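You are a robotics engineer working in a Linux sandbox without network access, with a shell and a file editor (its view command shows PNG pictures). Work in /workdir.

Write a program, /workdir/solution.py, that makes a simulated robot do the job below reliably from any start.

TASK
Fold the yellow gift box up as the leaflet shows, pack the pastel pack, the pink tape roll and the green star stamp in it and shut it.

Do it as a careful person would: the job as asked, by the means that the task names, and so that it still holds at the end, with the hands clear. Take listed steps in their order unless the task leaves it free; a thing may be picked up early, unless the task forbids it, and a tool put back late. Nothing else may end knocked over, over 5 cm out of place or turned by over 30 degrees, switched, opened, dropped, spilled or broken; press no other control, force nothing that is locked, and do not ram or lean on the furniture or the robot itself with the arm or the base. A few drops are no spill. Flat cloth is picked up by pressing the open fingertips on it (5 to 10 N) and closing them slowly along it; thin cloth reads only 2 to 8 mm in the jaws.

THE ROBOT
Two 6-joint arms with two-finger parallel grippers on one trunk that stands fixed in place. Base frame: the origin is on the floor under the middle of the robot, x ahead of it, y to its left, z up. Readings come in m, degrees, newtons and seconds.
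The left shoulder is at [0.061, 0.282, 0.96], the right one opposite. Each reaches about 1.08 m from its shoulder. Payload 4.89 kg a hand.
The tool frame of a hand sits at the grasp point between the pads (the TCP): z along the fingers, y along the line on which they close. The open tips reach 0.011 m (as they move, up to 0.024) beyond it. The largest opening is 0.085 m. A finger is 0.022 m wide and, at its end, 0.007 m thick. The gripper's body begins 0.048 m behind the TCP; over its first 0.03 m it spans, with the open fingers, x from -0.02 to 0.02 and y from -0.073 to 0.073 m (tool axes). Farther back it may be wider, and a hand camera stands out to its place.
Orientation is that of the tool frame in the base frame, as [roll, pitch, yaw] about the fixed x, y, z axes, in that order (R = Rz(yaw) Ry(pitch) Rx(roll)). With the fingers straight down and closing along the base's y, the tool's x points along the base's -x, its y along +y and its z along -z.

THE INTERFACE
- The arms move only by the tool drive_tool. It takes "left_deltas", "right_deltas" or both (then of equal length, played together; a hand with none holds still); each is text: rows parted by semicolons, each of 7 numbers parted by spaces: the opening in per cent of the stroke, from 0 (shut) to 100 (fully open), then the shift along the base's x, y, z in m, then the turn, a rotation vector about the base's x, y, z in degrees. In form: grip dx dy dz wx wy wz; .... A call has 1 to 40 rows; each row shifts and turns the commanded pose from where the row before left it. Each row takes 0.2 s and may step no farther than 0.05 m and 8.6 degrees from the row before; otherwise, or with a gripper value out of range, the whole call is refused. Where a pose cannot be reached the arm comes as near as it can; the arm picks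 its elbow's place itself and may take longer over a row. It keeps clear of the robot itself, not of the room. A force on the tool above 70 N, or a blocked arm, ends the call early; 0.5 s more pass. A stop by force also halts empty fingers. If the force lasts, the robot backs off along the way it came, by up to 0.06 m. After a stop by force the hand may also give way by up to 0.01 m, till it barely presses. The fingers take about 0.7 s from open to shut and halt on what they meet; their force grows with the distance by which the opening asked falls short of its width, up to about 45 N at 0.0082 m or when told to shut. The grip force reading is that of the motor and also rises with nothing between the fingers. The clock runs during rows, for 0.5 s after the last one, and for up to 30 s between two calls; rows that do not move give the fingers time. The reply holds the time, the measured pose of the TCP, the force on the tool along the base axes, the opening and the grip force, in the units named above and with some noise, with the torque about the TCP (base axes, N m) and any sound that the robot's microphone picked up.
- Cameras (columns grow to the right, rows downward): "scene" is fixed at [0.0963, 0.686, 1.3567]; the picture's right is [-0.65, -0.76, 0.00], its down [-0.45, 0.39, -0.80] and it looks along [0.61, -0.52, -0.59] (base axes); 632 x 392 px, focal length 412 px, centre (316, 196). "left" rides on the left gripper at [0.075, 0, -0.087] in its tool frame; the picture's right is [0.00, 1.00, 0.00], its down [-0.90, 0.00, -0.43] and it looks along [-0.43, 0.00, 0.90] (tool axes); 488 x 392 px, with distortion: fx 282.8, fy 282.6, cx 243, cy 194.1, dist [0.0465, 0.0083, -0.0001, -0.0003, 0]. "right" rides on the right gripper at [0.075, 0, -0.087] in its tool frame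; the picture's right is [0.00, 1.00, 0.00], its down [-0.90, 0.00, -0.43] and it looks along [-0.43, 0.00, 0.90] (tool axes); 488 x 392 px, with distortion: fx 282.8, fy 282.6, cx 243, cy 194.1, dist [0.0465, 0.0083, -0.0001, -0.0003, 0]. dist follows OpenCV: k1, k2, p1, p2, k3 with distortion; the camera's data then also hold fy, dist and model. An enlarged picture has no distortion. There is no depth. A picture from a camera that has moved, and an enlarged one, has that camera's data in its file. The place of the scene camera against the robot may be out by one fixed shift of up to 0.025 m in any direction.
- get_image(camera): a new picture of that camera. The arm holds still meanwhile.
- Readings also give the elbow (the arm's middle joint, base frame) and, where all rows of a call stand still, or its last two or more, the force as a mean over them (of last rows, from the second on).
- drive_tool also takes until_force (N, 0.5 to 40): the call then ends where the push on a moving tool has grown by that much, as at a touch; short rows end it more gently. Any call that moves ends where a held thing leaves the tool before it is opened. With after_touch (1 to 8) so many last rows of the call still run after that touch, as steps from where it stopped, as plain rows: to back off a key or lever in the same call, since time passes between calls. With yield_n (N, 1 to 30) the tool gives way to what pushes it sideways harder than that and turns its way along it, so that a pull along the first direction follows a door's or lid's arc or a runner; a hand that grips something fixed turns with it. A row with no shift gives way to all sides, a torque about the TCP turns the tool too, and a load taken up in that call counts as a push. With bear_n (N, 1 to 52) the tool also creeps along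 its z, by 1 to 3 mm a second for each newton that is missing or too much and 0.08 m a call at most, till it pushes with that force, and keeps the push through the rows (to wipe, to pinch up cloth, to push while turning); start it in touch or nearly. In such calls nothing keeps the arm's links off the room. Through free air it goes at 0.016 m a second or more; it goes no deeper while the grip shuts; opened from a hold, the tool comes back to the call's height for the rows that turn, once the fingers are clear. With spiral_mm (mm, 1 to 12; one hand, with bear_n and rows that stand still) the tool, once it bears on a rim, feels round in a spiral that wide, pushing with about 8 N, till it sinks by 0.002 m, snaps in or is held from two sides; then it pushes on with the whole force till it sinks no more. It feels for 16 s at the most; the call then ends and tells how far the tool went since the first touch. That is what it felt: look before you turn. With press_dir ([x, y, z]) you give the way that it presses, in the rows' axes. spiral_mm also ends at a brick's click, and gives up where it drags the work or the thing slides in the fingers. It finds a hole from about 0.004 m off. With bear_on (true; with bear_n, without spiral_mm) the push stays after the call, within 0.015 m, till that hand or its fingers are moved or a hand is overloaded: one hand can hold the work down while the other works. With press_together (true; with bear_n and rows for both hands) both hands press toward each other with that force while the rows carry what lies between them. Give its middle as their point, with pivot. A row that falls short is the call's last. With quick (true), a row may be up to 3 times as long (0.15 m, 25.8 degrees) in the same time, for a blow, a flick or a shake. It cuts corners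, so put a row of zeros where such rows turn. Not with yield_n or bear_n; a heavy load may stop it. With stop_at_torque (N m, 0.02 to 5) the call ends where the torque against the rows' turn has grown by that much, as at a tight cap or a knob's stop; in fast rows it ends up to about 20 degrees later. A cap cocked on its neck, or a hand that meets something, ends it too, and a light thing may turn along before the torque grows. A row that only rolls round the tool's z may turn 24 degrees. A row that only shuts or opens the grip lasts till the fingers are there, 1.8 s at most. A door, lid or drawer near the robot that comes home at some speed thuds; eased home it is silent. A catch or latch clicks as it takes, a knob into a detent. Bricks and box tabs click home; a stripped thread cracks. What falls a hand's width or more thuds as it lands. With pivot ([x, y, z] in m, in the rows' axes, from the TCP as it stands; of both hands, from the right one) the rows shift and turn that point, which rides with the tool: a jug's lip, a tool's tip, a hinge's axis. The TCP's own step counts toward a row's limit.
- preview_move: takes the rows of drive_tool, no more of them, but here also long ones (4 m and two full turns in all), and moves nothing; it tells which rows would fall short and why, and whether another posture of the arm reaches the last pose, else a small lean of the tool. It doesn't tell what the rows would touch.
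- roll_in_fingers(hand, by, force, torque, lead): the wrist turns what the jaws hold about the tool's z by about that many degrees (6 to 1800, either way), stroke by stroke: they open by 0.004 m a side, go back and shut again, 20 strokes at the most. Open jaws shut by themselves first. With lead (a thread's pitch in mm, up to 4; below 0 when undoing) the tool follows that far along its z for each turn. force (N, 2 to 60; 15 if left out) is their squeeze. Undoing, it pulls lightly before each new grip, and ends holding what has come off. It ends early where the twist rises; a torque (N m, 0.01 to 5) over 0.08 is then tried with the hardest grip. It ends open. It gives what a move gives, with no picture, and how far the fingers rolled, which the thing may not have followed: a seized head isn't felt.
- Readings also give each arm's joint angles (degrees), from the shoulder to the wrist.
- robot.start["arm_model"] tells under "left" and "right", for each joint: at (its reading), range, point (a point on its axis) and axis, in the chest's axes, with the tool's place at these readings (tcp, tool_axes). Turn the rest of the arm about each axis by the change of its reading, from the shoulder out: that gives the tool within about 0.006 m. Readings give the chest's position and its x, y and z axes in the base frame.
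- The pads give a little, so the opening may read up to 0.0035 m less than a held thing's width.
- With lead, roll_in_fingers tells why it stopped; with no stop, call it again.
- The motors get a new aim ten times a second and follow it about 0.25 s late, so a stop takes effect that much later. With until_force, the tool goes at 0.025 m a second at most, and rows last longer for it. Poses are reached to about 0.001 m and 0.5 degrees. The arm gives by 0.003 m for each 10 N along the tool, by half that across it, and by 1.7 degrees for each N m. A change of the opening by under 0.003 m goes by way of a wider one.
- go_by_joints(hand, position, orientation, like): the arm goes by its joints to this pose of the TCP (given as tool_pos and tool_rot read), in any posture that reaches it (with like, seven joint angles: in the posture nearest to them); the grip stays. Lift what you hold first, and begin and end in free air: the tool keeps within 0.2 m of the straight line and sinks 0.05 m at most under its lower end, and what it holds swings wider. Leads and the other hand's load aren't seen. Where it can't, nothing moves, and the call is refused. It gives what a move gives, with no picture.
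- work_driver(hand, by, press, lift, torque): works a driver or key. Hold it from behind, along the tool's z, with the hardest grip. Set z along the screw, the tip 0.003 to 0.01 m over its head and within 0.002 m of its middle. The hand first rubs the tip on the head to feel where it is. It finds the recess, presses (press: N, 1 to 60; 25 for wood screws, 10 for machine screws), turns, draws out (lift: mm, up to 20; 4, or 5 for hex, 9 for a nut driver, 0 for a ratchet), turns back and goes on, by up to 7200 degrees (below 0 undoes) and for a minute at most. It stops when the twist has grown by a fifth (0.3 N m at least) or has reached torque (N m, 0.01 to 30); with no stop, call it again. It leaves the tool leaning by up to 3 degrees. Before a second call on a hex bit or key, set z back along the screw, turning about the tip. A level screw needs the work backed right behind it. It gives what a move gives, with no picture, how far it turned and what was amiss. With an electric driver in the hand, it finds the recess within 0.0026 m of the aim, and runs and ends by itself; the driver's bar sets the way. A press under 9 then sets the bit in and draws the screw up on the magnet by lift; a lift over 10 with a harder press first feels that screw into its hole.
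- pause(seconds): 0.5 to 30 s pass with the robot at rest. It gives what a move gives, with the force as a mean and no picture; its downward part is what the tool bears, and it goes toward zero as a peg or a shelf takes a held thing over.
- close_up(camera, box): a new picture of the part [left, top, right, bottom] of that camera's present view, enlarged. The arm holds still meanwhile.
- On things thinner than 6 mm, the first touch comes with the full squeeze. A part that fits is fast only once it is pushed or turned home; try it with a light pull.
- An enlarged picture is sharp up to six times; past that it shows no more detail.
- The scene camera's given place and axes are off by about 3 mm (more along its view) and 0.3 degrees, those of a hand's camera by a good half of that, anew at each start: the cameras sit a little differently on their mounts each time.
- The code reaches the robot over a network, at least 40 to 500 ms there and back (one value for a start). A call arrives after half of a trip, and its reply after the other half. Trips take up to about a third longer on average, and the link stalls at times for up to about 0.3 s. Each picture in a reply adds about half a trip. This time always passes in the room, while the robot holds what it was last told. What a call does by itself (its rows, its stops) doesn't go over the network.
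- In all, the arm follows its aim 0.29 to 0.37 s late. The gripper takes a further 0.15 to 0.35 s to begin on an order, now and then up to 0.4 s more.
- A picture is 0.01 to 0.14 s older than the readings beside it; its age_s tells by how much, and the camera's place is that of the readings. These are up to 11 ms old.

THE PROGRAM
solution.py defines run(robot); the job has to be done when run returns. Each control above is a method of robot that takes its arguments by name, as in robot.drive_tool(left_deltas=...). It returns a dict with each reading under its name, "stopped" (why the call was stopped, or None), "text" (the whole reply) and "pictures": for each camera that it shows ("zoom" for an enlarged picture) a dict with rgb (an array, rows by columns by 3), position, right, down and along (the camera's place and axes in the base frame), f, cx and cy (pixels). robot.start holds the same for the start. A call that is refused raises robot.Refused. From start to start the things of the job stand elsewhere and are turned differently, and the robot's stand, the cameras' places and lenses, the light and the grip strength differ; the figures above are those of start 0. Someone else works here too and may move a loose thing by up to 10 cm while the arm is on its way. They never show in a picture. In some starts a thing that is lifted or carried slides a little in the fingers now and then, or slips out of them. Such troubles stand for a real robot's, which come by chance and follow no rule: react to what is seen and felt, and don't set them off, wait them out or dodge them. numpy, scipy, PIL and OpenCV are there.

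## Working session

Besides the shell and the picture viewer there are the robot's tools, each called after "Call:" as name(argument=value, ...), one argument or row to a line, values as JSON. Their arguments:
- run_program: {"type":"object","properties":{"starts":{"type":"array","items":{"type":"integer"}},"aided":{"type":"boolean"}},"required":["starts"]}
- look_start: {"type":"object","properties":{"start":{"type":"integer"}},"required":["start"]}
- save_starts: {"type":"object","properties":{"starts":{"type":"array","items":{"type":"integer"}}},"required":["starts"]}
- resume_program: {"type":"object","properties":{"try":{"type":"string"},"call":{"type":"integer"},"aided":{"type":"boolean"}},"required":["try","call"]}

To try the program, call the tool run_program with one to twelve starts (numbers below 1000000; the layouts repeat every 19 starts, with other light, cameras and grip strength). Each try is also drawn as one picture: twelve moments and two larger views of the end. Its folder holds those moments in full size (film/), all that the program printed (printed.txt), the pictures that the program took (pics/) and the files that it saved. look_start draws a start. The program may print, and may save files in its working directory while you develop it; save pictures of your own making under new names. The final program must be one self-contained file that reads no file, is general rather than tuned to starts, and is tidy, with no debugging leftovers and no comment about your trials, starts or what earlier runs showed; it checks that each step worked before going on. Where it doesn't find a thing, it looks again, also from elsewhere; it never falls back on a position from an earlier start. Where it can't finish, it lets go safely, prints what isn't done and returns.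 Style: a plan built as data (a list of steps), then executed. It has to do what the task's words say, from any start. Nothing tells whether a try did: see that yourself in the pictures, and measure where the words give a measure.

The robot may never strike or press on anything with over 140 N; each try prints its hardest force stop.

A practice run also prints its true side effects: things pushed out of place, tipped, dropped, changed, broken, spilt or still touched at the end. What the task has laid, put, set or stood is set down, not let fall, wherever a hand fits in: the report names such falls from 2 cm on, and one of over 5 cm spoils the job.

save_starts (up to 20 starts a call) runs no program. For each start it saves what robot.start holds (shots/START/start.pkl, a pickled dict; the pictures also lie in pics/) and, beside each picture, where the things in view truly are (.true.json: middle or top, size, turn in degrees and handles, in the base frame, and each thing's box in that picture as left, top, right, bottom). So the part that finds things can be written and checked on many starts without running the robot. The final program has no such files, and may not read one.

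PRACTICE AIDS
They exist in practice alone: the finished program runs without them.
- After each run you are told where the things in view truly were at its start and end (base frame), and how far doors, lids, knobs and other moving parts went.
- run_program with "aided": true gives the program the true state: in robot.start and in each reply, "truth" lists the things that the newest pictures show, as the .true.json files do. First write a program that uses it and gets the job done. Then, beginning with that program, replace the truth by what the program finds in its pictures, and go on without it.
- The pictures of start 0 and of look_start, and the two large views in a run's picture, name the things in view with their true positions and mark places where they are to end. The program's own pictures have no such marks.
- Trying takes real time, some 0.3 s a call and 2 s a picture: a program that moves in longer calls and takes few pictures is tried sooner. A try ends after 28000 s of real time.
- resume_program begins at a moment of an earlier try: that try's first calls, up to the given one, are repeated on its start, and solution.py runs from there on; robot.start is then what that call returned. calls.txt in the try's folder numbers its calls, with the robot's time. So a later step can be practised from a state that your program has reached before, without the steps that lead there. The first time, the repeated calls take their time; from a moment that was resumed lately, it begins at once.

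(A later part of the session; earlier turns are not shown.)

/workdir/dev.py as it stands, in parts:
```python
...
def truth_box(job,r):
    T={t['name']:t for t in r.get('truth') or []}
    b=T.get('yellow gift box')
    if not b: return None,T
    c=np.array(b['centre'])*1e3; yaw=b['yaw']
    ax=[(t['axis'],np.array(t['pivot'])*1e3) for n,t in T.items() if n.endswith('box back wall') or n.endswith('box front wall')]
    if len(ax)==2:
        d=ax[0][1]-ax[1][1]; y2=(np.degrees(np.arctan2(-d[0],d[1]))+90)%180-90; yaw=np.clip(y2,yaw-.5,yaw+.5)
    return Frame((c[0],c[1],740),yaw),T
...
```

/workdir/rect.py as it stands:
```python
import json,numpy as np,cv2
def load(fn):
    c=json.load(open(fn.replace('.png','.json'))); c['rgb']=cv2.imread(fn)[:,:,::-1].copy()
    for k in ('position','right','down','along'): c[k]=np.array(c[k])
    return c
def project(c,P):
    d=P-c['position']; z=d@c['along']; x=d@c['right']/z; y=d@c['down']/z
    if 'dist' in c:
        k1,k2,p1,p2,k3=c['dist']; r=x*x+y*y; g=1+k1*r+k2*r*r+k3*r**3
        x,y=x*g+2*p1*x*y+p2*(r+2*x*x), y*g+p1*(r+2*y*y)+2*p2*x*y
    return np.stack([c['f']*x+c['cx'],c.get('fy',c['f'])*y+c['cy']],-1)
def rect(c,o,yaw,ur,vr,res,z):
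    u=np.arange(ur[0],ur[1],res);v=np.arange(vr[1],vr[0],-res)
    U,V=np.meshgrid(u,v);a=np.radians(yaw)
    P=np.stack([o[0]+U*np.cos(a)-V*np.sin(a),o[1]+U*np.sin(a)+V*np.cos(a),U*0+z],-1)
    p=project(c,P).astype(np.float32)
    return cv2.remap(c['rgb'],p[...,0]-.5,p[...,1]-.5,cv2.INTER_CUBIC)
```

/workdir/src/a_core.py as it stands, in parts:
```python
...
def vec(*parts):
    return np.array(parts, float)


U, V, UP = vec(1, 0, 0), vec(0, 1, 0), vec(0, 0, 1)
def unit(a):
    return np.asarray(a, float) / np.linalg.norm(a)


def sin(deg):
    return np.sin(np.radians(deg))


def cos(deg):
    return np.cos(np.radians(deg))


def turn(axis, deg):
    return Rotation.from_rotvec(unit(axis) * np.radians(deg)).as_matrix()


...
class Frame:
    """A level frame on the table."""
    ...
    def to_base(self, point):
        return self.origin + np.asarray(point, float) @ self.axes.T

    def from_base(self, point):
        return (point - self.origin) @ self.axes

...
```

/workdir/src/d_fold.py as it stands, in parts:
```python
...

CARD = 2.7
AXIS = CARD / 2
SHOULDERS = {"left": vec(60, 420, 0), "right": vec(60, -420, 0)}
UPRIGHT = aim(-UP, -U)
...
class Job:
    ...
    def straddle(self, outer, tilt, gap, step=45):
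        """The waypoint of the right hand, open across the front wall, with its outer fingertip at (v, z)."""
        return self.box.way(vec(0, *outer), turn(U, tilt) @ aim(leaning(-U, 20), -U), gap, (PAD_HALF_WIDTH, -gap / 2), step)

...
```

```bash
cd /workdir && python3 - <<'EOF'
import pickle,json,numpy as np,cv2
from rect import *
np.set_printoptions(precision=2,suppress=True,linewidth=200)
s=pickle.load(open('shots/19/start.pkl','rb')); print({k:(v if k!='rgb' else v.shape) for k,v in s['pictures']['left'].items()})
for n in list(range(0,38,1)):
    T={t['name']:t for c in ('scene','left','right') for t in json.load(open(f'shots/{n}/pics/000_{c}.true.json'))['things']}
    b=T['yellow gift box']; out=''
    for cam in ('left','scene'):
        c=load(f'shots/{n}/pics/000_{cam}.png')
        ins=rect(c,b['centre'],b['yaw'],(-.13,.13),(-.08,.3),.004,.742).reshape(-1,3).astype(float)
        ring=np.vstack([rect(c,b['centre'],b['yaw'],ur,vr,.004,.74).reshape(-1,3) for ur,vr in (((-.15,.15),(-.24,-.22)),((-.15,.15),(.39,.41)),((.165,.18),(-.2,.3)))]).astype(float)
        f=lambda a:(a[a.max(1)>60]+1)
        ins,ring=f(ins),f(ring)
        out+=' %s card %s b/g %s g/r %.2f | table b/g %s g/r %.2f'%(cam[0],np.median(ins,0).astype(int),np.percentile(ins[:,2]/ins[:,1],[50,90]),np.median(ins[:,1]/ins[:,0]),np.percentile(ring[:,2]/ring[:,1],[10,50]) if len(ring) else '',np.median(ring[:,1]/ring[:,0]))
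    st=pickle.load(open(f'shots/{n}/start.pkl','rb'))
    if n>=19 or n%4==0: print(n,b['centre'],b['yaw'],out, np.array(st['chest position']))
EOF
```

```text
{'position': array([0.52, 0.38, 1.07]), 'right': array([0., 1., 0.]), 'down': array([ 0.9 , -0.  ,  0.43]), 'along': array([ 0.43, -0.  , -0.9 ]), 'f': 282.8, 'cx': 243.0, 'cy': 194.1, 'fy': 282.6, 'dist': array([ 0.05,  0.01, -0.  , -0.  ,  0.  ]), 'model': 'radial', 'age_s': 0.016, 'rgb': (392, 488, 3)}
0 [0.778, 0.266, 0.741] 19.0  l card [189 151  49] b/g [0.33 0.36] g/r 0.80 | table b/g [0.63 0.66] g/r 0.79 s card [209 163  54] b/g [0.33 0.36] g/r 0.78 | table b/g [0.6  0.65] g/r 0.78 [-0.    0.    0.96]
4 [0.764, 0.204, 0.741] -5.0  l card [226 180  60] b/g [0.33 0.36] g/r 0.80 | table b/g [0.61 0.66] g/r 0.80 s card [255 228  78] b/g [0.34 0.37] g/r 0.90 | table b/g [0.54 0.64] g/r 0.80 [-0.    0.    0.96]
8 [0.782, 0.051, 0.741] -19.0  l card [186 143  43] b/g [0.3  0.33] g/r 0.77 | table b/g [0.59 0.63] g/r 0.77 s card [209 152  44] b/g [0.29 0.32] g/r 0.73 | table b/g [0.56 0.59] g/r 0.72 [ 0.   -0.    0.96]
12 [0.691, 0.284, 0.741] 6.0  l card [169 131  39] b/g [0.31 0.33] g/r 0.77 | table b/g [0.59 0.62] g/r 0.76 s card [181 141  43] b/g [0.31 0.33] g/r 0.78 | table b/g [0.58 0.61] g/r 0.76 [ 0.   -0.    0.96]
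16 [0.834, 0.148, 0.741] 10.0  l card [205 159  50] b/g [0.32 0.34] g/r 0.78 | table b/g [0.62 0.64] g/r 0.79 s card [240 191  64] b/g [0.34 0.37] g/r 0.79 | table b/g [0.55 0.63] g/r 0.78 [0.   0.   0.96]
19 [0.778, 0.266, 0.741] 19.0  l card [172 132  37] b/g [0.28 0.31] g/r 0.77 | table b/g [0.56 0.59] g/r 0.76 s card [202 165  51] b/g [0.31 0.35] g/r 0.82 | table b/g [0.49 0.65] g/r 0.82 [-0.   -0.    0.96]
20 [0.802, 0.263, 0.741] -6.0  l card [161 125  37] b/g [0.3  0.33] g/r 0.78 | table b/g [0.59 0.63] g/r 0.77 s card [204 163  51] b/g [0.32 0.35] g/r 0.80 | table b/g [0.59 0.62] g/r 0.80 [ 0.   -0.    0.96]
21 [0.78, 0.273, 0.741] -10.0  l card [220 172  54] b/g [0.31 0.34] g/r 0.79 | table b/g [0.59 0.61] g/r 0.77 s card [173 134  41] b/g [0.3  0.33] g/r 0.78 | table b/g [0.61 0.67] g/r 0.79 [ 0.   -0.    0.96]
22 [0.801, 0.127, 0.741] -11.0  l card [162 129  39] b/g [0.3  0.33] g/r 0.80 | table b/g [0.58 0.61] g/r 0.78 s card [179 146  47] b/g [0.33 0.35] g/r 0.81 | table b/g [0.51 0.63] g/r 0.81 [0.   0.   0.96]
23 [0.764, 0.204, 0.741] -5.0  l card [131  98  27] b/g [0.28 0.31] g/r 0.75 | table b/g [0.57 0.6 ] g/r 0.74 s card [190 149  46] b/g [0.31 0.34] g/r 0.79 | table b/g [0.6  0.64] g/r 0.78 [ 0.   -0.    0.96]
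24 [0.68, 0.185, 0.741] 0.0  l card [151 117  34] b/g [0.29 0.32] g/r 0.78 | table b/g [0.58 0.62] g/r 0.78 s card [167 134  40] b/g [0.3  0.33] g/r 0.80 | table b/g [0.63 0.67] g/r 0.82 [-0.    0.    0.96]
25 [0.774, 0.257, 0.741] -18.0  l card [202 157  48] b/g [0.3  0.33] g/r 0.78 | table b/g [0.57 0.59] g/r 0.77 s card [222 189  62] b/g [0.33 0.36] g/r 0.85 | table b/g [0.55 0.62] g/r 0.84 [ 0.   -0.    0.96]
26 [0.807, 0.219, 0.741] 17.0  l card [177 139  42] b/g [0.3  0.33] g/r 0.79 | table b/g [0.59 0.62] g/r 0.78 s card [185 145  44] b/g [0.3  0.33] g/r 0.78 | table b/g [0.57 0.61] g/r 0.78 [ 0.   -0.    0.96]
27 [0.782, 0.051, 0.741] -19.0  l card [204 161  51] b/g [0.31 0.34] g/r 0.79 | table b/g [0.58 0.61] g/r 0.78 s card [179 140  42] b/g [0.3  0.33] g/r 0.78 | table b/g [0.57 0.6 ] g/r 0.76 [0.   0.   0.96]
28 [0.691, 0.272, 0.741] 26.0  l card [185 144  45] b/g [0.31 0.34] g/r 0.78 | table b/g [0.61 0.64] g/r 0.78 s card [190 150  47] b/g [0.31 0.34] g/r 0.79 | table b/g [0.53 0.61] g/r 0.78 [ 0.   -0.    0.96]
29 [0.719, 0.244, 0.741] 4.0  l card [154 121  36] b/g [0.3  0.33] g/r 0.78 | table b/g [0.6  0.64] g/r 0.79 s card [187 149  50] b/g [0.33 0.95] g/r 0.79 | table b/g [0.59 0.65] g/r 0.80 [ 0.   -0.    0.96]
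30 [0.821, 0.201, 0.741] 1.0  l card [229 185  61] b/g [0.33 0.36] g/r 0.81 | table b/g [0.6  0.63] g/r 0.80 s card [252 201  63] b/g [0.32 0.34] g/r 0.80 | table b/g [0.57 0.61] g/r 0.80 [0.   0.   0.96]
31 [0.691, 0.284, 0.741] 6.0  l card [189 145  42] b/g [0.29 0.32] g/r 0.77 | table b/g [0.57 0.61] g/r 0.77 s card [208 167  54] b/g [0.32 0.35] g/r 0.80 | table b/g [0.57 0.63] g/r 0.80 [ 0.   -0.    0.96]
32 [0.695, 0.188, 0.741] 1.0  l card [160 118  32] b/g [0.28 0.3 ] g/r 0.74 | table b/g [0.55 0.59] g/r 0.74 s card [190 146  42] b/g [0.29 0.32] g/r 0.77 | table b/g [0.55 0.58] g/r 0.76 [ 0.   -0.    0.96]
33 [0.787, 0.127, 0.741] -1.0  l card [203 156  47] b/g [0.31 0.33] g/r 0.77 | table b/g [0.59 0.62] g/r 0.76 s card [157 124  36] b/g [0.3  0.32] g/r 0.79 | table b/g [0.58 0.62] g/r 0.79 [-0.   -0.    0.96]
34 [0.816, 0.216, 0.741] 2.0  l card [196 155  48] b/g [0.31 0.34] g/r 0.79 | table b/g [0.59 0.64] g/r 0.81 s card [212 166  52] b/g [0.32 0.34] g/r 0.78 | table b/g [0.57 0.64] g/r 0.79 [-0.   -0.    0.96]
35 [0.834, 0.148, 0.741] 10.0  l card [181 143  42] b/g [0.3  0.33] g/r 0.79 | table b/g [0.58 0.63] g/r 0.80 s card [196 155  47] b/g [0.31 0.34] g/r 0.79 | table b/g [0.57 0.62] g/r 0.79 [0.   0.   0.96]
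36 [0.755, 0.103, 0.741] 2.0  l card [158 123  36] b/g [0.3  0.32] g/r 0.78 | table b/g [0.58 0.62] g/r 0.78 s card [174 135  40] b/g [0.3  0.33] g/r 0.77 | table b/g [0.56 0.65] g/r 0.79 [-0.   -0.    0.96]
37 [0.74, 0.196, 0.741] -17.0  l card [179 133  37] b/g [0.28 0.3 ] g/r 0.74 | table b/g [0.54 0.59] g/r 0.74 s card [180 139  41] b/g [0.29 0.32] g/r 0.77 | table b/g [0.47 0.67] g/r 0.80 [0.   0.   0.96]
```

```bash
cd /workdir && cat > src/b_vision.py <<'EOF'


# ---------------------------------------------------------------- the blank

CARD = 2.7
AXIS = CARD / 2

# A panel turns about the line through `hinge` that is square to `out`; its outline is that of the flat blank.
Panel = namedtuple("Panel", "parent hinge out outline")


def blank_panels():
    def band(start, end, half_start, half_end):
        return [(-half_start, start), (half_start, start), (half_end, end), (-half_end, end)]

    panels = {"base": Panel(None, (0, 0), V, band(-96.5, 96.5, 101.5, 101.5)),
              "front wall": Panel("base", (0, -96.5), -V, band(-96.5, -147.5, 102, 102)),
              "wall top": Panel("front wall", (0, -147.5), -V, band(-147.5, -154.5, 100, 100)),
              "inner wall": Panel("wall top", (0, -154.5), -V, band(-154.5, -203, 98.5, 96)),
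              "back wall": Panel("base", (0, 96.5), V, band(96.5, 147.5, 102, 102)),
              "lid": Panel("back wall", (0, 147.5), V, band(147.5, 330.2, 97, 97)),
              "tuck flap": Panel("lid", (0, 330.2), V, band(330.2, 373, 92, 81))}
    ear = np.array([(105, 93.5), (151, 93.5), (151, 132), (141, 152), (105, 152)])
    wing = np.array([(97 + 43 * sin(a), 200 - 47 * cos(a)) for a in range(0, 91, 18)] + [(140, 306), (97, 323)])
    for name, side in (("near", -1), ("far", 1)):
        panels[name + " side"] = Panel("base", (101.5 * side, 0), U * side,
                                       [(u * side, v) for v, u in band(101.5, 152.5, 93.5, 93.5)])
        panels[name + " wing"] = Panel("lid", (97 * side, 0), U * side, wing * (side, 1))
        for which, end in (("front", -1), ("back", 1)):
            panels[f"{name} {which} ear"] = Panel(name + " side", (0, 93.5 * end), V * end, ear * (side, end))
    return panels


PANELS = blank_panels()


def folded(angles):
    """The corners of both faces of each panel in the box frame, with the creases at these angles."""
    placed, corners = {None: (np.eye(3), np.zeros(3))}, {}
    for name, panel in PANELS.items():
        rot, shift = placed[panel.parent]
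        hinge, fold = vec(*panel.hinge, AXIS), turn(np.cross(panel.out, UP), angles.get(name, 0))
        rot, shift = placed[name] = rot @ fold, shift + rot @ (hinge - fold @ hinge)
        corners[name] = np.array([(u, v, z) for z in (0, CARD) for u, v in panel.outline]) @ rot.T + shift
    return corners


# ---------------------------------------------------------------- pictures

class Picture:
    """A camera's picture without its distortion. `mount` corrects the camera's place (mm) and aim (degrees)."""

    def __init__(self, data, mount=np.zeros(6)):
        self.rgb, self.f, self.centre = data["rgb"], data["f"], vec(data["cx"], data["cy"])
        if data.get("dist") is not None:
            lens = lambda fy: np.array([(self.f, 0, data["cx"]), (0, fy, data["cy"]), (0, 0, 1)])
            self.rgb = cv2.undistort(self.rgb, lens(data["fy"]), vec(*data["dist"]), None, lens(self.f))
        self.given = 1000 * vec(*data["position"]), np.column_stack([data["right"], data["down"], data["along"]])
        self.remount(mount)
        red, green, blue = cv2.GaussianBlur(self.rgb.astype(np.float32) + 1, (0, 0), 0.7).transpose(2, 0, 1)
        yellow = np.clip((0.45 - blue / green) / 0.1, -1, 1)
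        yellow[(green < 0.6 * red) | (green > 1.05 * red)] = -1
        # 1 on card, -1 on anything else, 0 where the black fingers hide what is there.
        self.card = np.where(np.maximum(red, green) < np.where(yellow > 0, 30, 62), 0, yellow).astype(np.float32)

    def remount(self, mount):
        position, axes = self.given
        self.position = position + axes @ mount[:3]
        self.axes = axes @ Rotation.from_rotvec(np.radians(mount[3:])).as_matrix()

    def project(self, points):
        seen = (points - self.position) @ self.axes
        return self.centre + self.f * seen[..., :2] / np.maximum(seen[..., 2:], 5)

    def on_level(self, pixels, z):
        """Where the rays through these pixels meet the level at height z."""
        flat = (np.asarray(pixels, float) - self.centre) / self.f
        rays = np.concatenate([flat, np.ones_like(flat[..., :1])], -1) @ self.axes.T
        return self.position + rays * (z - self.position[2]) / rays[..., 2:]

    def silhouette(self, frame, corners):
        return paint([self.project(frame.to_base(part)) for part in corners.values()], self.card.shape)


def sample(image, pixels):
    return cv2.remap(image, pixels.astype(np.float32), None, cv2.INTER_LINEAR)


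def paint(shapes, size):
    """A mask of the convex hulls of some sets of pixels."""
    mask = np.zeros(size, np.uint8)
    for pixels in shapes:
        cv2.fillConvexPoly(mask, cv2.convexHull(np.round(np.clip(pixels, -9999, 9999) * 8).astype(np.int32)), 1, shift=3)
    return mask


def search_box(picture, angles, near, reach=300, cell=5):
    """The frame within `reach` of `near` at which the box best covers the yellow of a picture."""
    half, size = 400 // cell, (400 + reach) // cell
    grid = np.stack(np.meshgrid(*[np.arange(-size, size + 1) * cell] * 2, [0]), -1)[:, :, 0] + near.origin
    seen = sample(picture.card, picture.project(grid))
    corners, best = folded(angles), (-np.inf, None)
    eye = picture.position - near.origin
    for yaw in np.arange(-45, 46, 3):
        shadows = [eye[:2] + (part - eye)[:, :2] * eye[2] / np.maximum(eye[2] - part[:, 2:], 0.2 * eye[2])
                   for part in (part @ turn(UP, yaw).T for part in corners.values())]
        inside = paint([shadow / cell + half for shadow in shadows], (2 * half + 1,) * 2)
        pattern = 2 * inside.astype(np.float32) - cv2.dilate(inside, np.ones((11, 11), np.uint8))
        _, score, _, place = cv2.minMaxLoc(cv2.matchTemplate(seen, pattern, cv2.TM_CCORR))
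        if score > best[0]:
            best = score, Frame(grid[place[1] + half, place[0] + half], yaw)
    return best[1]


Rim = namedtuple("Rim", "ends part normal pixel matched judged")


def trace_rim(picture, frame, angles, reach):
    """Points on the box's outline, each with the nearest border of the yellow within `reach` pixels."""
    corners = folded(angles)
    ends, parts, first = [], [], 0
    for panel in corners.values():
        hull = cv2.convexHull(picture.project(frame.to_base(panel)).astype(np.float32), returnPoints=False).ravel()
        for a, b in zip(hull, np.roll(hull, -1)):
            count = int(np.linalg.norm(panel[a] - panel[b]) / 6)
            ends += [(first + a, first + b)] * count
            parts += list((np.arange(count) + 0.5) / count)
        first += len(panel)
    ends, parts = np.array(ends), np.array(parts)[:, None]
    points = frame.to_base(np.vstack(list(corners.values())))
    a, b = points[ends[:, 0]], points[ends[:, 1]]
    pixels = picture.project(a + (b - a) * parts)
    along = picture.project(a + (b - a) * (parts + 0.001)) - pixels
    normals = along[:, ::-1] * (1, -1) / (np.linalg.norm(along, axis=1, keepdims=True) + 1e-9)
    across = lambda steps: pixels[:, None] + normals[:, None] * np.asarray(steps)[:, None]
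    on_rim = ~sample(picture.silhouette(frame, corners), across([2.5, 4, 6])).any(1)
    steps = np.arange(-reach - 3, reach + 4)
    profile = sample(picture.card, across(steps))
    inner, outer = profile[:, 3:-4], profile[:, 4:-3]
    border = (inner > 0) & (outer <= 0) & (profile[:, :-7] > 0.4) & (profile[:, 7:] < -0.4)
    offsets = steps[3:-4] + inner / np.maximum(inner - outer, 1e-6)
    nearest = np.where(border, abs(offsets), np.inf).argmin(1)
    offset = offsets[np.arange(len(pixels)), nearest]
    found = on_rim & border.any(1)
    judged = on_rim & sample(picture.card, across([-4, 4])).all(1)
    return Rim(ends[found], parts[found], normals[found], (pixels + normals * offset[:, None])[found],
               np.sum(found & (abs(offset) < 1.5)), np.sum(judged))


Fit = namedtuple("Fit", "frame angles mount matched share")


def fit_box(pictures, frame, angles, loose=None, mount=None, height_doubt=0.01):
    """Fit the box's outline to the yellow in pictures of one camera.

    `loose` names the creases that are fitted too, each with its doubt in degrees. Given a `mount`,
    the camera's seat on its hand is fitted as well.
    """
    loose = loose or {}
    doubt = vec(100, 100, height_doubt, 30, *loose.values(), *([] if mount is None else [2, 2, 2, 0.2, 0.2, 0.2]))

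    def state(x):
        if mount is not None:
            for picture in pictures:
                picture.remount(mount + x[-6:])
        return (Frame(frame.origin + x[:3], frame.yaw + x[3]),
                {**angles, **{name: angles.get(name, 0) + change for name, change in zip(loose, x[4:])}})

    def misses(x):
        trial, trial_angles = state(x)
        points, found = trial.to_base(np.vstack(list(folded(trial_angles).values()))), []
        for picture, rim in zip(pictures, rims):
            a, b = points[rim.ends[:, 0]], points[rim.ends[:, 1]]
            found.append(np.sum((picture.project(a + (b - a) * rim.part) - rim.pixel) * rim.normal, 1))
        return np.concatenate(found)

    x = np.zeros(len(doubt))
    for reach in (24, 16, 10, 6, 4, 3, 3):
        rims = [trace_rim(picture, *state(x), reach) for picture in pictures]
        miss = misses(x)
        slope = np.column_stack([(misses(x + 0.01 * step) - miss) / 0.01 for step in np.eye(len(x))])
        change = np.zeros(len(x))
        for _ in range(6):
            weight = 1 / (1 + ((miss + slope @ change) / (reach / 4)) ** 2) / (reach / 2) ** 2
            change = -np.linalg.solve(slope.T * weight @ slope + np.diag(doubt ** -2.0),
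                                      slope.T @ (weight * miss) + x / doubt ** 2)
        x = x + change
    matched = sum(rim.matched for rim in rims)
    return Fit(*state(x), None if mount is None else mount + x[-6:], matched,
               matched / max(1, sum(rim.judged for rim in rims)))
EOF
python3 - <<'EOF'
s=open('/workdir/src/d_fold.py').read()
s=s.replace("CARD = 2.7\nAXIS = CARD / 2\n","")
open('/workdir/src/d_fold.py','w').write(s)
EOF
cat > vt.py <<'EOF'
import glob,json,time,pickle
exec(''.join(open(f).read() for f in sorted(glob.glob('/workdir/src/[abc]_*.py'))))
np.set_printoptions(precision=1,suppress=True,linewidth=200)
def loadpic(fn):
    c=json.load(open(fn.replace('.png','.json'))); c['rgb']=cv2.imread(fn)[:,:,::-1].copy(); return c
def truth(n):
    return {t['name']:t for c in ('scene','left','right') for t in json.load(open(f'/workdir/shots/{n}/pics/000_{c}.true.json'))['things']}
def tframe(n):
    T=truth(n); b=T['yellow gift box']
    P=np.array([(np.array(T['yellow gift box '+k]['pivot'])[:2]*1e3) for k in ('front wall','lid','back wall','inner wall','wall top') if 'yellow gift box '+k in T])
    d=np.linalg.svd(P-P.mean(0))[2][0]; y=(np.degrees(np.arctan2(-d[0],d[1]))+90)%180-90
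    return Frame((b['centre'][0]*1e3,b['centre'][1]*1e3,740),np.clip(y,b['yaw']-.5,b['yaw']+.5))
def draw(p,fr,ang,k=2):
    im=cv2.resize(p.rgb[:,:,::-1],None,fx=k,fy=k,interpolation=cv2.INTER_CUBIC)
    for part in folded(ang).values():
        px=(p.project(fr.to_base(part))+.5)*k-.5
        cv2.polylines(im,[cv2.convexHull(np.round(np.clip(px,-9999,9999)*8).astype(np.int32))],True,(255,0,0),1,cv2.LINE_AA,3)
    r=trace_rim(p,fr,ang,4)
    for q in r.pixel: cv2.circle(im,tuple(np.round(((q+.5)*k-.5)*8).astype(int)),12,(0,0,255),-1,cv2.LINE_AA,3)
    return im
EOF
python3 - <<'EOF'
exec(open('vt.py').read())
for n in range(0,38,2):
    t=tframe(n); out=''
    for cam in ('left','scene'):
        p=Picture(loadpic(f'shots/{n}/pics/000_{cam}.png')); t0=time.time()
        g=search_box(p,{},Frame((750,170,740),0)); t1=time.time()
        f=fit_box([p],g,{},height_doubt=20)
        out+=' | %s g%s%+.0f fit%s %+.2f m%d s%.2f t%.1f/%.1f'%(cam[0],(g.origin-t.origin)[:2],g.yaw-t.yaw,f.frame.origin-t.origin,f.frame.yaw-t.yaw,f.matched,f.share,t1-t0,time.time()-t1)
    print(n,' '.join(out.split()))
EOF
```

```text
0 | l g[ 2. -6.]-1 fit[ 3. -6.8 -2.3] -0.14 m166 s0.79 t0.1/0.0 | s g[2. 9.]-1 fit[ 8.3 5.8 -2.4] +0.00 m229 s0.86 t0.1/0.0
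2 | l g[ 0. -3.]+1 fit[-2.7 -3.4 1. ] +0.10 m199 s0.90 t0.1/0.0 | s g[0. 7.]+1 fit[-1.2 9. 2.6] -0.01 m257 s0.96 t0.1/0.0
4 | l g[-4. -4.]-1 fit[-2.5 -3.2 -1.9] -0.13 m168 s0.80 t0.1/0.0 | s g[11. 1.]-1 fit[18.4 -2.3 -7.1] +0.49 m248 s0.94 t0.1/0.0
6 | l g[ 1. -2.]+0 fit[ 0.2 -0.2 0.1] -0.08 m201 s0.90 t0.1/0.0 | s g[6. 3.]+0 fit[5.2 9.8 8.6] +0.14 m255 s0.96 t0.1/0.0
8 | l g[ 3. -1.]+1 fit[-1.1 -3. -0.1] +0.11 m178 s0.81 t0.1/0.0 | s g[ 3. -6.]+1 fit[ 2.4 -7.5 -1.9] +0.01 m233 s0.92 t0.1/0.0
10 | l g[-4. -4.]-1 fit[-2. -2.7 -1.4] +0.34 m197 s0.85 t0.1/0.0 | s g[-4. 6.]-1 fit[-6.5 8.7 6.5] -0.01 m196 s0.79 t0.1/0.0
12 | l g[ 4. -4.]+0 fit[ 1.2 -5.5 0.6] -0.05 m217 s0.93 t0.1/0.0 | s g[-1. 6.]+0 fit[-3.4 10. 5.7] -0.14 m253 s0.96 t0.1/0.0
14 | l g[-2. 3.]+1 fit[-1.8 0.8 -0.8] -0.02 m203 s0.91 t0.1/0.0 | s g[ 8. -2.]+1 fit[ 3.8 -5.5 6.6] -0.20 m235 s0.90 t0.1/0.0
16 | l g[-4. -3.]-1 fit[-2.3 0.1 -0.1] -0.29 m207 s0.92 t0.1/0.0 | s g[11. -3.]-1 fit[17. -2.5 -5. ] -0.31 m246 s0.92 t0.1/0.0
18 | l g[ 0. -1.]-1 fit[ 0.4 -0.7 -2.4] -0.38 m217 s0.92 t0.1/0.0 | s g[0. 9.]-1 fit[ 6.2 14.8 -9.5] +0.08 m241 s0.94 t0.1/0.0
20 | l g[ 3. -3.]-0 fit[ 1.6 -0.7 2.8] -0.13 m217 s0.92 t0.1/0.0 | s g[-17. 7.]-0 fit[-13.4 3.2 -5.3] -0.54 m253 s0.95 t0.1/0.0
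22 | l g[-1. -7.]-2 fit[ 0.1 -3.2 -0.4] -0.26 m150 s0.91 t0.1/0.0 | s g[14. 3.]+2 fit[2.5 9.5 7.7] -0.03 m254 s0.94 t0.1/0.0
24 | l g[-5. 0.]+0 fit[-2.5 1.9 2.2] +0.04 m124 s0.94 t0.1/0.0 | s g[-5. -5.]+0 fit[-3.9 -5.5 -3.5] -0.16 m252 s0.95 t0.1/0.0
26 | l g[-2. 1.]+1 fit[-1.4 -0.6 1.2] -0.15 m196 s0.87 t0.1/0.0 | s g[-7. 6.]+1 fit[-6.6 6.1 -4.2] -0.19 m206 s0.91 t0.1/0.0
28 | l g[-1. -2.]+0 fit[-1.5 -2.2 -0.6] -0.05 m173 s0.87 t0.1/0.0 | s g[14. 3.]+0 fit[13.4 4.3 -2.3] -0.39 m202 s0.89 t0.1/0.0
30 | l g[-1. -1.]-1 fit[-2.2 -1.3 -0.2] +0.06 m204 s0.93 t0.1/0.0 | s g[4. 9.]-1 fit[2.7 9.5 0.1] -0.29 m254 s0.96 t0.1/0.0
32 | l g[-5. -3.]-1 fit[-3.7 -4.3 4.2] +0.05 m162 s0.92 t0.1/0.0 | s g[ 0. 12.]-1 fit[ 5.8 10.2 -0.5] -0.08 m187 s0.93 t0.1/0.0
34 | l g[-1. -1.]+1 fit[-2.2 -1.8 -1.9] -0.20 m191 s0.89 t0.1/0.0 | s g[ 14. -11.]+1 fit[11.6 -7.4 0.2] -0.12 m252 s0.96 t0.1/0.0
36 | l g[ 0. -3.]+2 fit[-2.5 -3.1 2.1] +0.20 m212 s0.88 t0.1/0.0 | s g[10. 2.]-2 fit[10.6 -1.5 3.6] -0.01 m241 s0.95 t0.1/0.0
```

```bash
cd /workdir && python3 - <<'EOF'
exec(open('vt.py').read())
for n in (0,3,8,12):
    t=tframe(n); d=f'runs/034_start{n}/pics/'
    for cam in ('left','right'):
        fs=sorted(glob.glob(d+f'*_{cam}.png')); ps=[Picture(loadpic(f)) for f in fs]
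        if cam=='left':
            print(n,'single',[ (fit_box([p],t,{}).frame.origin-t.origin)[:2] for p in ps])
            f=fit_box(ps,t,{},mount=np.zeros(6),height_doubt=20)
            print('   bundle',f.frame.origin-t.origin,'%.2f'%(f.frame.yaw-t.yaw),f.mount[:3],np.round(f.mount[3:],2).tolist(),f.matched,'%.2f'%f.share)
            if n==12: cv2.imwrite('tmp/a.png',np.vstack([np.hstack([draw(p,f.frame,{}) for p in ps[i:i+2]]) for i in (0,2)]))
EOF
```

```text
0 single [array([ 2. , -4.9]), array([ 1.5, -4.6]), array([ 2.2, -4.7]), array([-2. , -4.2])]
   bundle [ 0.1 -2.6  0.3] -0.15 [ 0.8 -3.1 -1.5] [-0.26, 0.2, 0.05] 694 0.83
3 single [array([ 1.2, -1.7]), array([ 1.1, -2.3]), array([ 0.7, -2.4]), array([ 0.2, -2.5])]
   bundle [ 0.5 -1.8  1. ] 0.02 [ 0.2 -0.6 -0.3] [-0.06, -0.01, 0.04] 730 0.89
8 single [array([-1.2, -2.9]), array([-1.5, -2.7]), array([-1.9, -2.3]), array([-2.,  1.])]
   bundle [-0.5 -0.4  0.8] 0.06 [ 0.6 -0.3 -0.1] [-0.17, 0.16, 0.01] 707 0.88
12 single [array([ 1.4, -5.3]), array([ 1.9, -5.3]), array([ 1.4, -5.2]), array([-2.2, -3. ])]
   bundle [ 0.8 -2.1 -0.2] 0.04 [ 2.2 -0.4 -0.3] [0.03, 0.11, -0.07] 745 0.90
```

View /workdir/tmp/a.png

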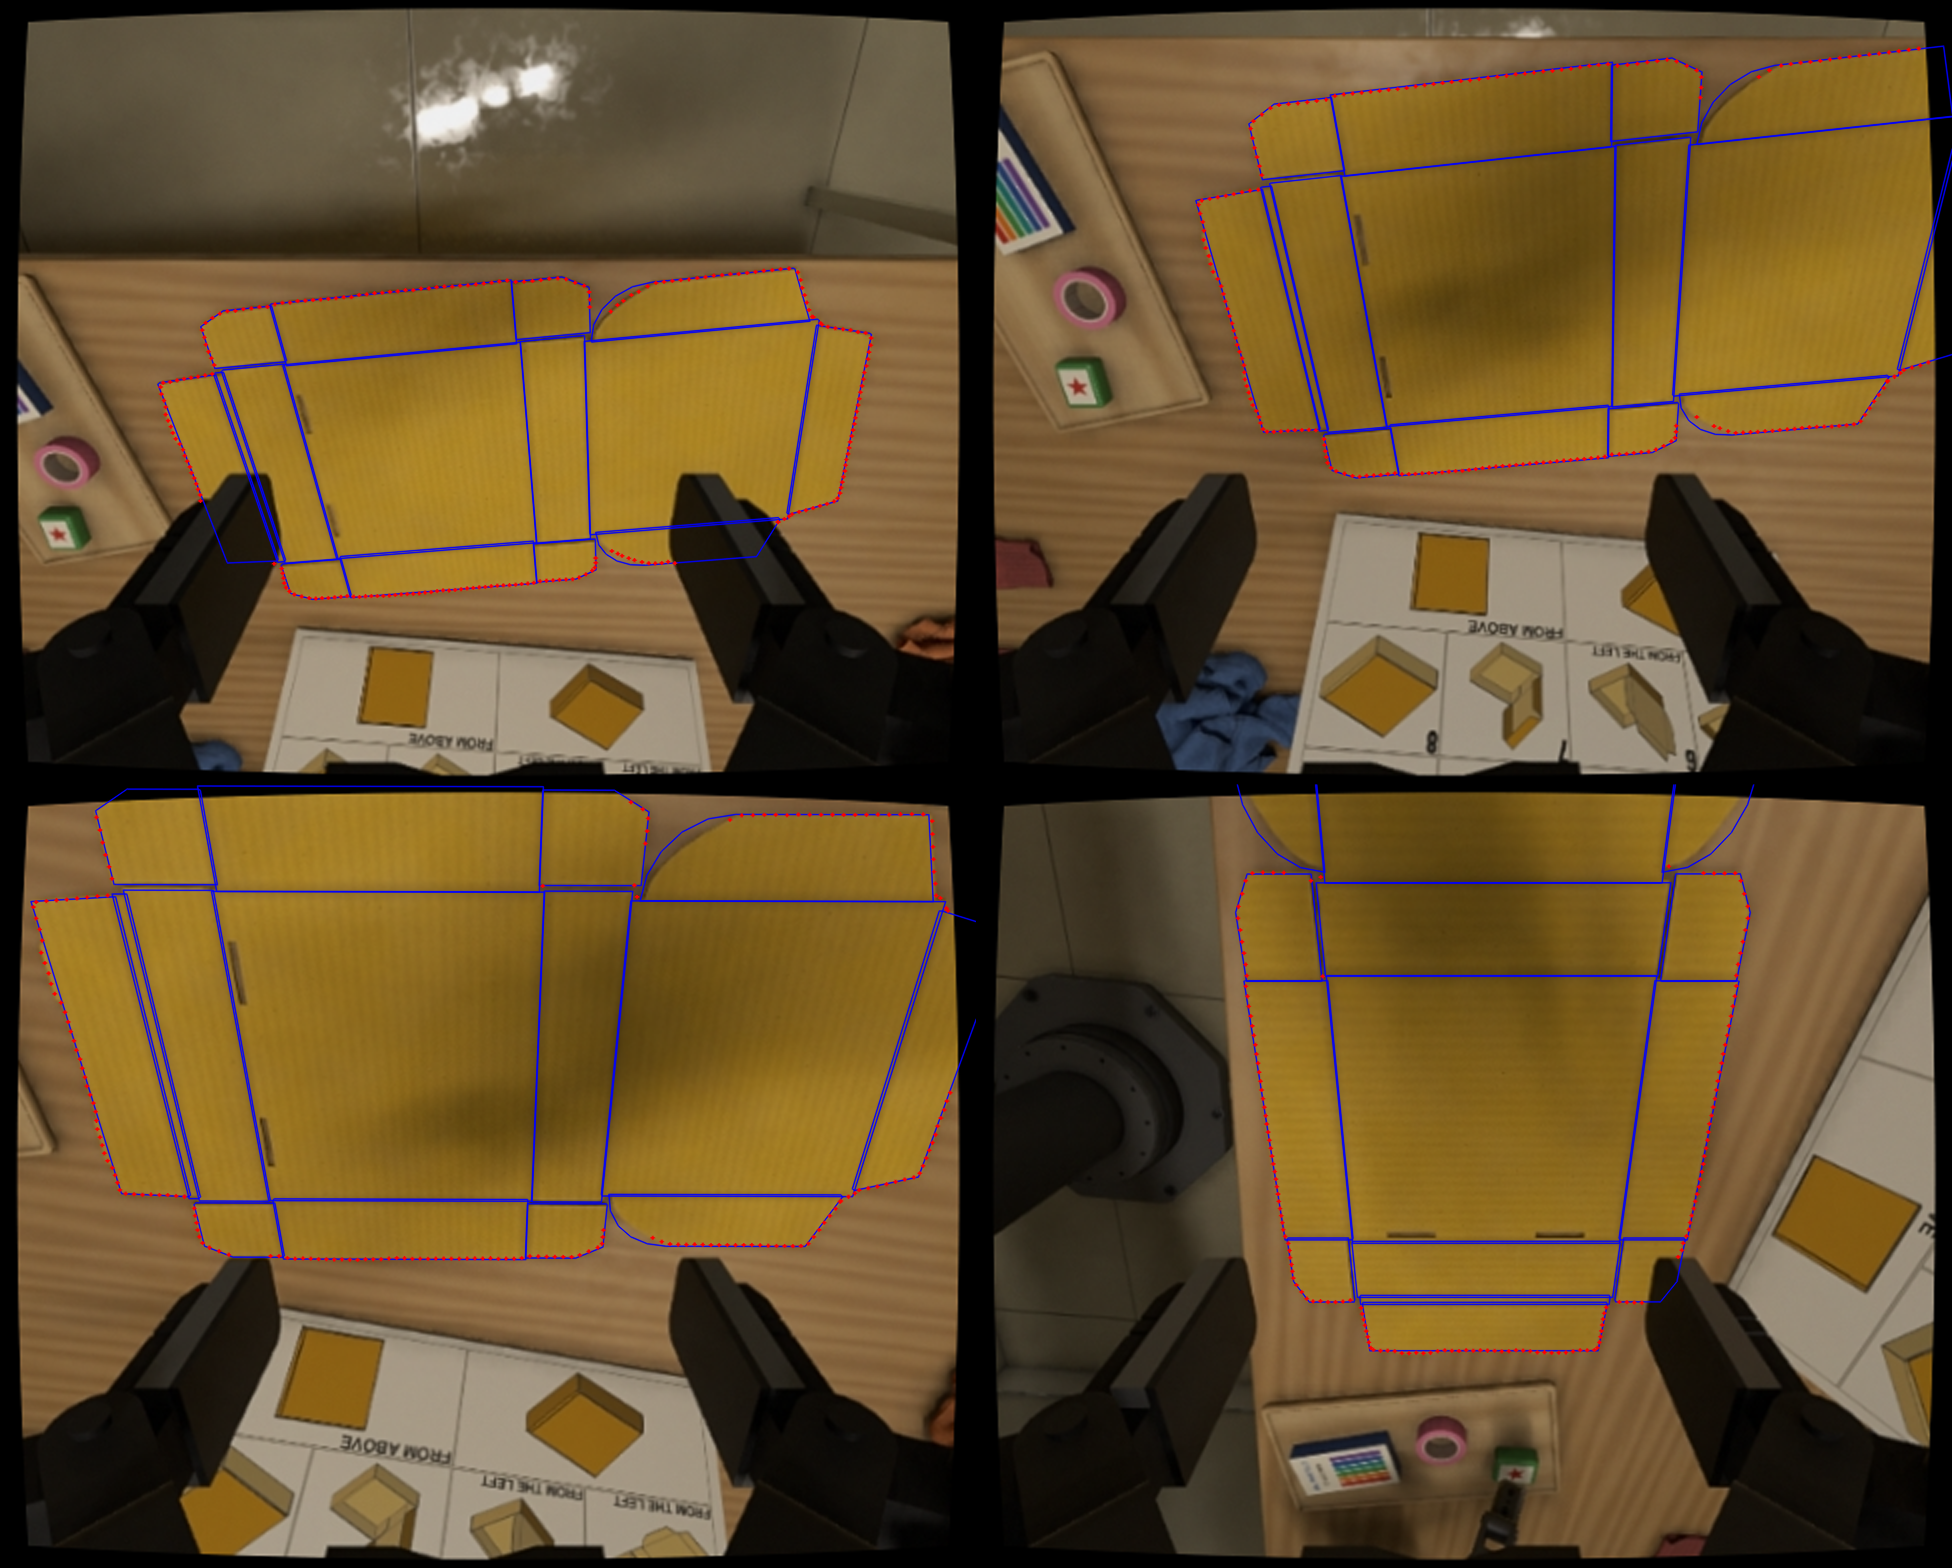

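```bash
cd /workdir && python3 - <<'EOF'
exec(open('vt.py').read())
names=[(k,i%len(p.outline)) for k,p in PANELS.items() for i in range(2*len(p.outline))]
from collections import defaultdict
E=defaultdict(lambda:defaultdict(list)); W=[]
for n in (0,3,8,12):
    t=tframe(n); d=f'runs/034_start{n}/pics/'
    ps=[Picture(loadpic(f)) for f in sorted(glob.glob(d+'*_left.png'))]
    f=fit_box(ps,t,{},mount=np.zeros(6),height_doubt=.5)
    tt=Frame(t.origin,f.frame.yaw)
    Z=np.vstack(list(folded({}).values()))
    for p in ps[1:]:
        r=trace_rim(p,f.frame,{},8)
        for e,px in zip(r.ends,r.pixel):
            q=tt.from_base(p.on_level(px,740+Z[e[0]][2]))
            a,b=Z[e[0]],Z[e[1]]; dv=unit(b-a); nn=np.array([dv[1],-dv[0],0]); c=np.mean(PANELS[names[e[0]][0]].outline,0)
            nn*=np.sign(nn[:2]@(a[:2]-c))
            E[(names[e[0]][0],tuple(sorted((tuple(np.round(a[:2]).astype(int).tolist()),tuple(np.round(b[:2]).astype(int).tolist())))))][n].append((q-a)@nn)
            if 'wing' in names[e[0]][0] and q[1]<225: W.append((abs(q[0]),q[1]))
for k in sorted(E):
    if sum(map(len,E[k].values()))>8 and not ('wing' in k[0] and k[1][0][1]<199): print(k,np.array([np.median(v) for v in E[k].values()]),'%.1f'%np.median(sum(E[k].values(),[])))
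W=np.array(W)
print([(v,round(float(np.median(W[abs(W[:,1]-v)<3,0])),1)) for v in range(158,222,6) if (abs(W[:,1]-v)<3).any()])
EOF
```

```text
('far back ear', ((105, 152), (141, 152))) [-2.7 -1.5 -0.2 -2.9] -1.6
('far back ear', ((141, 152), (151, 132))) [-2.2 -0.7 -1.1 -1.7] -1.1
('far back ear', ((151, 94), (151, 132))) [-1.9 -0.1 -1.3 -0.6] -0.8
('far front ear', ((105, -152), (141, -152))) [3.  2.6 1.  3.2] 2.6
('far front ear', ((141, -152), (151, -132))) [ 0.5  1.3 -0.2  0.7] 0.6
('far front ear', ((151, -132), (151, -94))) [-1.4 -0.  -0.9 -0.6] -0.9
('far side', ((152, -94), (152, 94))) [-1.2  0.6 -0.3 -0.1] -0.2
('far wing', ((97, 323), (140, 306))) [ 0.5 -0.6  0.1 -0.9] -0.2
('far wing', ((140, 200), (140, 306))) [-1.2  0.1 -1.  -0.5] -0.7
('inner wall', ((-98, -154), (-96, -203))) [ 0.4 -0.3  0.5 -0.3] 0.1
('inner wall', ((-96, -203), (96, -203))) [2.9 2.  1.  2.6] 2.6
('inner wall', ((96, -203), (98, -154))) [-0.9  0.5 -0.5  0.4] -0.1
('lid', ((-97, 148), (-97, 330))) [3.2 0.9 2.1 1.5] 1.5
('lid', ((-97, 330), (97, 330))) [ 0.6 -1.1 -0.  -1.1] -0.1
('lid', ((97, 148), (97, 330))) [0.8 2.6 1.6 2.7] 0.8
('near back ear', ((-151, 94), (-151, 132))) [ 0.9 -1.6 -0.1 -1.5] -0.8
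('near back ear', ((-151, 132), (-141, 152))) [-0.2 -2.1 -0.1 -1.9] -0.5
('near back ear', ((-141, 152), (-105, 152))) [-1.5 -1.7 -0.2 -1.9] -1.6
('near front ear', ((-151, -132), (-151, -94))) [-0.1 -1.4 -0.2 -1.3] -0.8
('near front ear', ((-151, -132), (-141, -152))) [1.8 0.4 0.9 0.3] 0.5
('near front ear', ((-141, -152), (-105, -152))) [2.6 2.  0.8 2.2] 2.0
('near side', ((-152, -94), (-152, 94))) [ 0.4 -1.1  0.1 -1.2] -0.4
('near wing', ((-140, 200), (-140, 306))) [ 0.3 -1.   0.1 -0.6] -0.4
('near wing', ((-140, 200), (-138, 185))) [-3.1 -4.  -2.9 -3.4] -3.4
('near wing', ((-140, 306), (-97, 323))) [ 0.4 -0.5  0.9 -0.9] 0.3
('tuck flap', ((-92, 330), (-81, 373))) [-0.4 -1.5 -0.2 -0.1] -0.5
('tuck flap', ((-81, 373), (81, 373))) [ 0.5 -1.2 -0.4 -1.6] -0.8
('tuck flap', ((81, 373), (92, 330))) [-0.8 -0.1 -1.1  0.5] -0.6
[(158, 98.1), (164, 117.4), (170, 123.1), (176, 126.2), (182, 130.3), (188, 133.2), (194, 136.7), (200, 138.7), (206, 139.0), (212, 139.2), (218, 139.3)]
```

```bash
cd /workdir && python3 - <<'EOF'
exec(open('vt.py').read())
from scipy.signal import find_peaks
from scipy.ndimage import gaussian_filter1d as g1
for n in (0,3,8,12):
    t=tframe(n); d=f'runs/034_start{n}/pics/'
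    ps=[Picture(loadpic(f)) for f in sorted(glob.glob(d+'*_left.png'))]
    f=fit_box(ps,t,{},mount=np.zeros(6),height_doubt=.5)
    tt=Frame(t.origin,f.frame.yaw)
    print(n,tt.from_base(f.frame.origin))
    for p in ps[2:]:
      for ur in ((-30,30),(112,140)):
        v=np.arange(-220,350,.25); u=np.arange(*ur,1.)
        P=np.stack(np.meshgrid(u,v,[2.7]),-1)[:,:,0]
        g=np.log(sample(p.rgb[:,:,1].astype(np.float32)+1,p.project(tt.to_base(P))).mean(1)+1)
        h=g1(g,30)-g1(g,5)
        print('    ',ur,v[find_peaks(h,height=.025,distance=20)[0]])
EOF
```

```text
0 [-0.7 -2.5  0. ]
     (-30, 30) [-208.8 -157.2 -149.5  -98.8   95.8  146.2  330.8]
     (112, 140) [-158.5  -95.8   92.2  319.2]
     (-30, 30) [-210.2 -157.  -149.   -98.    96.8  147.5  194.5]
     (112, 140) [-158.8 -127.5  -94.8   93.8  153.8  192.2]
3 [ 0.8 -1.7  0.1]
     (-30, 30) [-207.5 -156.  -148.2  -97.5   96.   146.2  329.2]
     (112, 140) [-157.2  -94.2   92.8  153.2]
     (-30, 30) [-208.  -155.5 -147.8  -97.    96.2  146.5  192. ]
     (112, 140) [-157.   -94.    93.   153.   188.8]
8 [-0.3 -0.5  0. ]
     (-30, 30) [-206.2 -154.5 -147.   -96.2   97.2  147.5  330.2]
     (112, 140) [-155.5  -93.    94.   154.2  317.5]
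     (-30, 30) [-207.  -154.8 -146.8  -96.    97.8  148.   194. ]
     (112, 140) [-156.  -118.2  -92.8   94.5  154.   190.8]
12 [ 0.5 -2.2 -0. ]
     (-30, 30) [-208.2 -156.8 -149.   -98.2   95.2  145.8  328.5]
     (112, 140) [-158.   -95.5   91.5  152.2  316.8]
     (-30, 30) [-208.8 -156.  -148.2  -97.5   95.8  146.2  193.2]
     (112, 140) [-158.2 -118.5  -94.2   92.8  152.5  189.8]
```

```bash
cd /workdir && python3 - <<'EOF'
exec(open('vt.py').read())
np.set_printoptions(precision=2,linewidth=220)
for n in (0,12):
    t=tframe(n); d=f'runs/034_start{n}/pics/'
    ps=[Picture(loadpic(f)) for f in sorted(glob.glob(d+'*_left.png'))]
    f=fit_box(ps,t,{},mount=np.zeros(6),height_doubt=.5)
    tt=Frame(t.origin,f.frame.yaw); tt=Frame(tt.to_base(V*-1.2),tt.yaw)
    for p in ps[2:]:
      print('cam at',tt.from_base(p.position))
      for s in (-1,1):
        v=s*np.arange(147,161,1.); u=np.arange(-138,-112,1.)
        P=np.stack(np.meshgrid(u,v,[2.7]),-1)[:,:,0]
        c=sample(p.rgb.astype(np.float32),p.project(tt.to_base(P))).mean(1)
        print('  ',s,'g',c[:,1].astype(int),'b/g',(100*c[:,2]/c[:,1]).astype(int))
EOF
```

```text
cam at [-100.17   61.36  367.76]
   -1 g [141 139 138 139 141 142 141 129 113 108 109 110 111 112] b/g [34 34 34 34 34 36 41 45 51 59 63 64 64 64]
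   1 g [153 154 153 152 137 112 100  99  99  99  99  98  97  97] b/g [32 33 35 40 46 53 64 71 74 75 75 74 74 72]
cam at [-20.65 138.93 367.96]
   -1 g [154 153 153 153 154 153 150 142 134 126 121 121 121 121] b/g [35 35 35 36 38 41 43 46 49 52 56 59 62 63]
   1 g [148 150 151 151 150 142 105  96  97  99  98  98  97  96] b/g [32 32 32 33 37 46 52 67 75 76 76 76 76 75]
cam at [-94.18  62.76 368.48]
   -1 g [123 123 123 124 126 126 119 105  98  98  99 100 101 101] b/g [31 31 31 32 33 37 42 47 55 60 62 62 62 62]
   1 g [104 104 103  99  89  80  78  79  80  81  82  82  82  82] b/g [28 29 32 38 44 52 60 64 65 65 65 65 64 64]
cam at [-17.   135.69 368.18]
   -1 g [123 122 123 124 121 118 110 101  98  96  96  96  97  98] b/g [32 32 34 37 40 43 45 47 51 55 57 60 60 61]
   1 g [101 102 102 101  95  83  75  76  78  80  82  83  83  82] b/g [28 28 29 33 39 46 56 63 65 65 65 65 65 65]
```

```bash
cd /workdir && python3 - <<'EOF'
s=open('src/b_vision.py').read()
s=s.replace("(0.45 - blue / green) / 0.1","(0.42 - blue / green) / 0.08").replace("band(-154.5, -203, 98.5, 96)","band(-154.5, -204.3, 98.5, 96)")
s=s.replace("np.array([(97 + 43 * sin(a), 200 - 47 * cos(a)) for a in range(0, 91, 18)] + [(140, 306), (97, 323)])","np.array([(97, 152), (116, 164), (131, 182), (139.5, 201), (139.5, 307), (97, 323)])")
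s=s.replace("[(105, 93.5), (151, 93.5), (151, 132), (141, 152), (105, 152)]","[(105, 93.5), (150, 93.5), (150, 132), (141, 152), (105, 152)]").replace("101.5, 152.5, 93.5","101.5, 152, 93.5")
open('src/b_vision.py','w').write(s)
EOF
python3 - <<'EOF'
exec(open('vt.py').read())
rows=[]
for n in (0,3,8,12):
    t=tframe(n); d=f'runs/034_start{n}/pics/'
    ps=[Picture(loadpic(f)) for f in sorted(glob.glob(d+'*_left.png'))]
    f=fit_box(ps,t,{},mount=np.zeros(6),height_doubt=20)
    print('   bundle',f.frame.origin-t.origin,'%.2f'%(f.frame.yaw-t.yaw),f.mount[:3],np.round(f.mount[3:],2).tolist(),f.matched,'%.2f'%f.share)
    T=truth(n); row=[]
    for fn in sorted(glob.glob(d+'*_right.png'))[1:4:2]:
        p=Picture(loadpic(fn))
        for k in ('pastel pack','pink tape roll','green star stamp'):
            c=np.array(T[k]['centre'])*1e3; c[2]=T[k]['foot_top_z'][1]*1e3
            g=np.stack(np.meshgrid(np.arange(-75,75,.5),np.arange(75,-75,-.5),[0]),-1)[:,:,0]+c
            row.append(sample(p.rgb,p.project(g))[:,:,::-1])
    rows.append(np.hstack(row))
cv2.imwrite('tmp/a.png',np.vstack(rows))
EOF
```

```text
   bundle [-0.3 -1.4 -0.2] -0.04 [ 1.3 -3.7 -1.8] [-0.32, 0.15, -0.01] 797 0.94
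   bundle [ 0.7 -1.2 -0.2] 0.09 [ 0.7 -1.1 -0.5] [-0.08, -0.06, -0.01] 808 0.97
   bundle [-0.1  0.  -0.3] 0.14 [ 1.3 -0.5 -0.3] [-0.18, 0.12, -0.02] 785 0.97
   bundle [ 0.7 -1.6 -1.4] 0.04 [ 2.4 -0.7 -0.4] [0.02, 0.09, -0.05] 823 0.98
```

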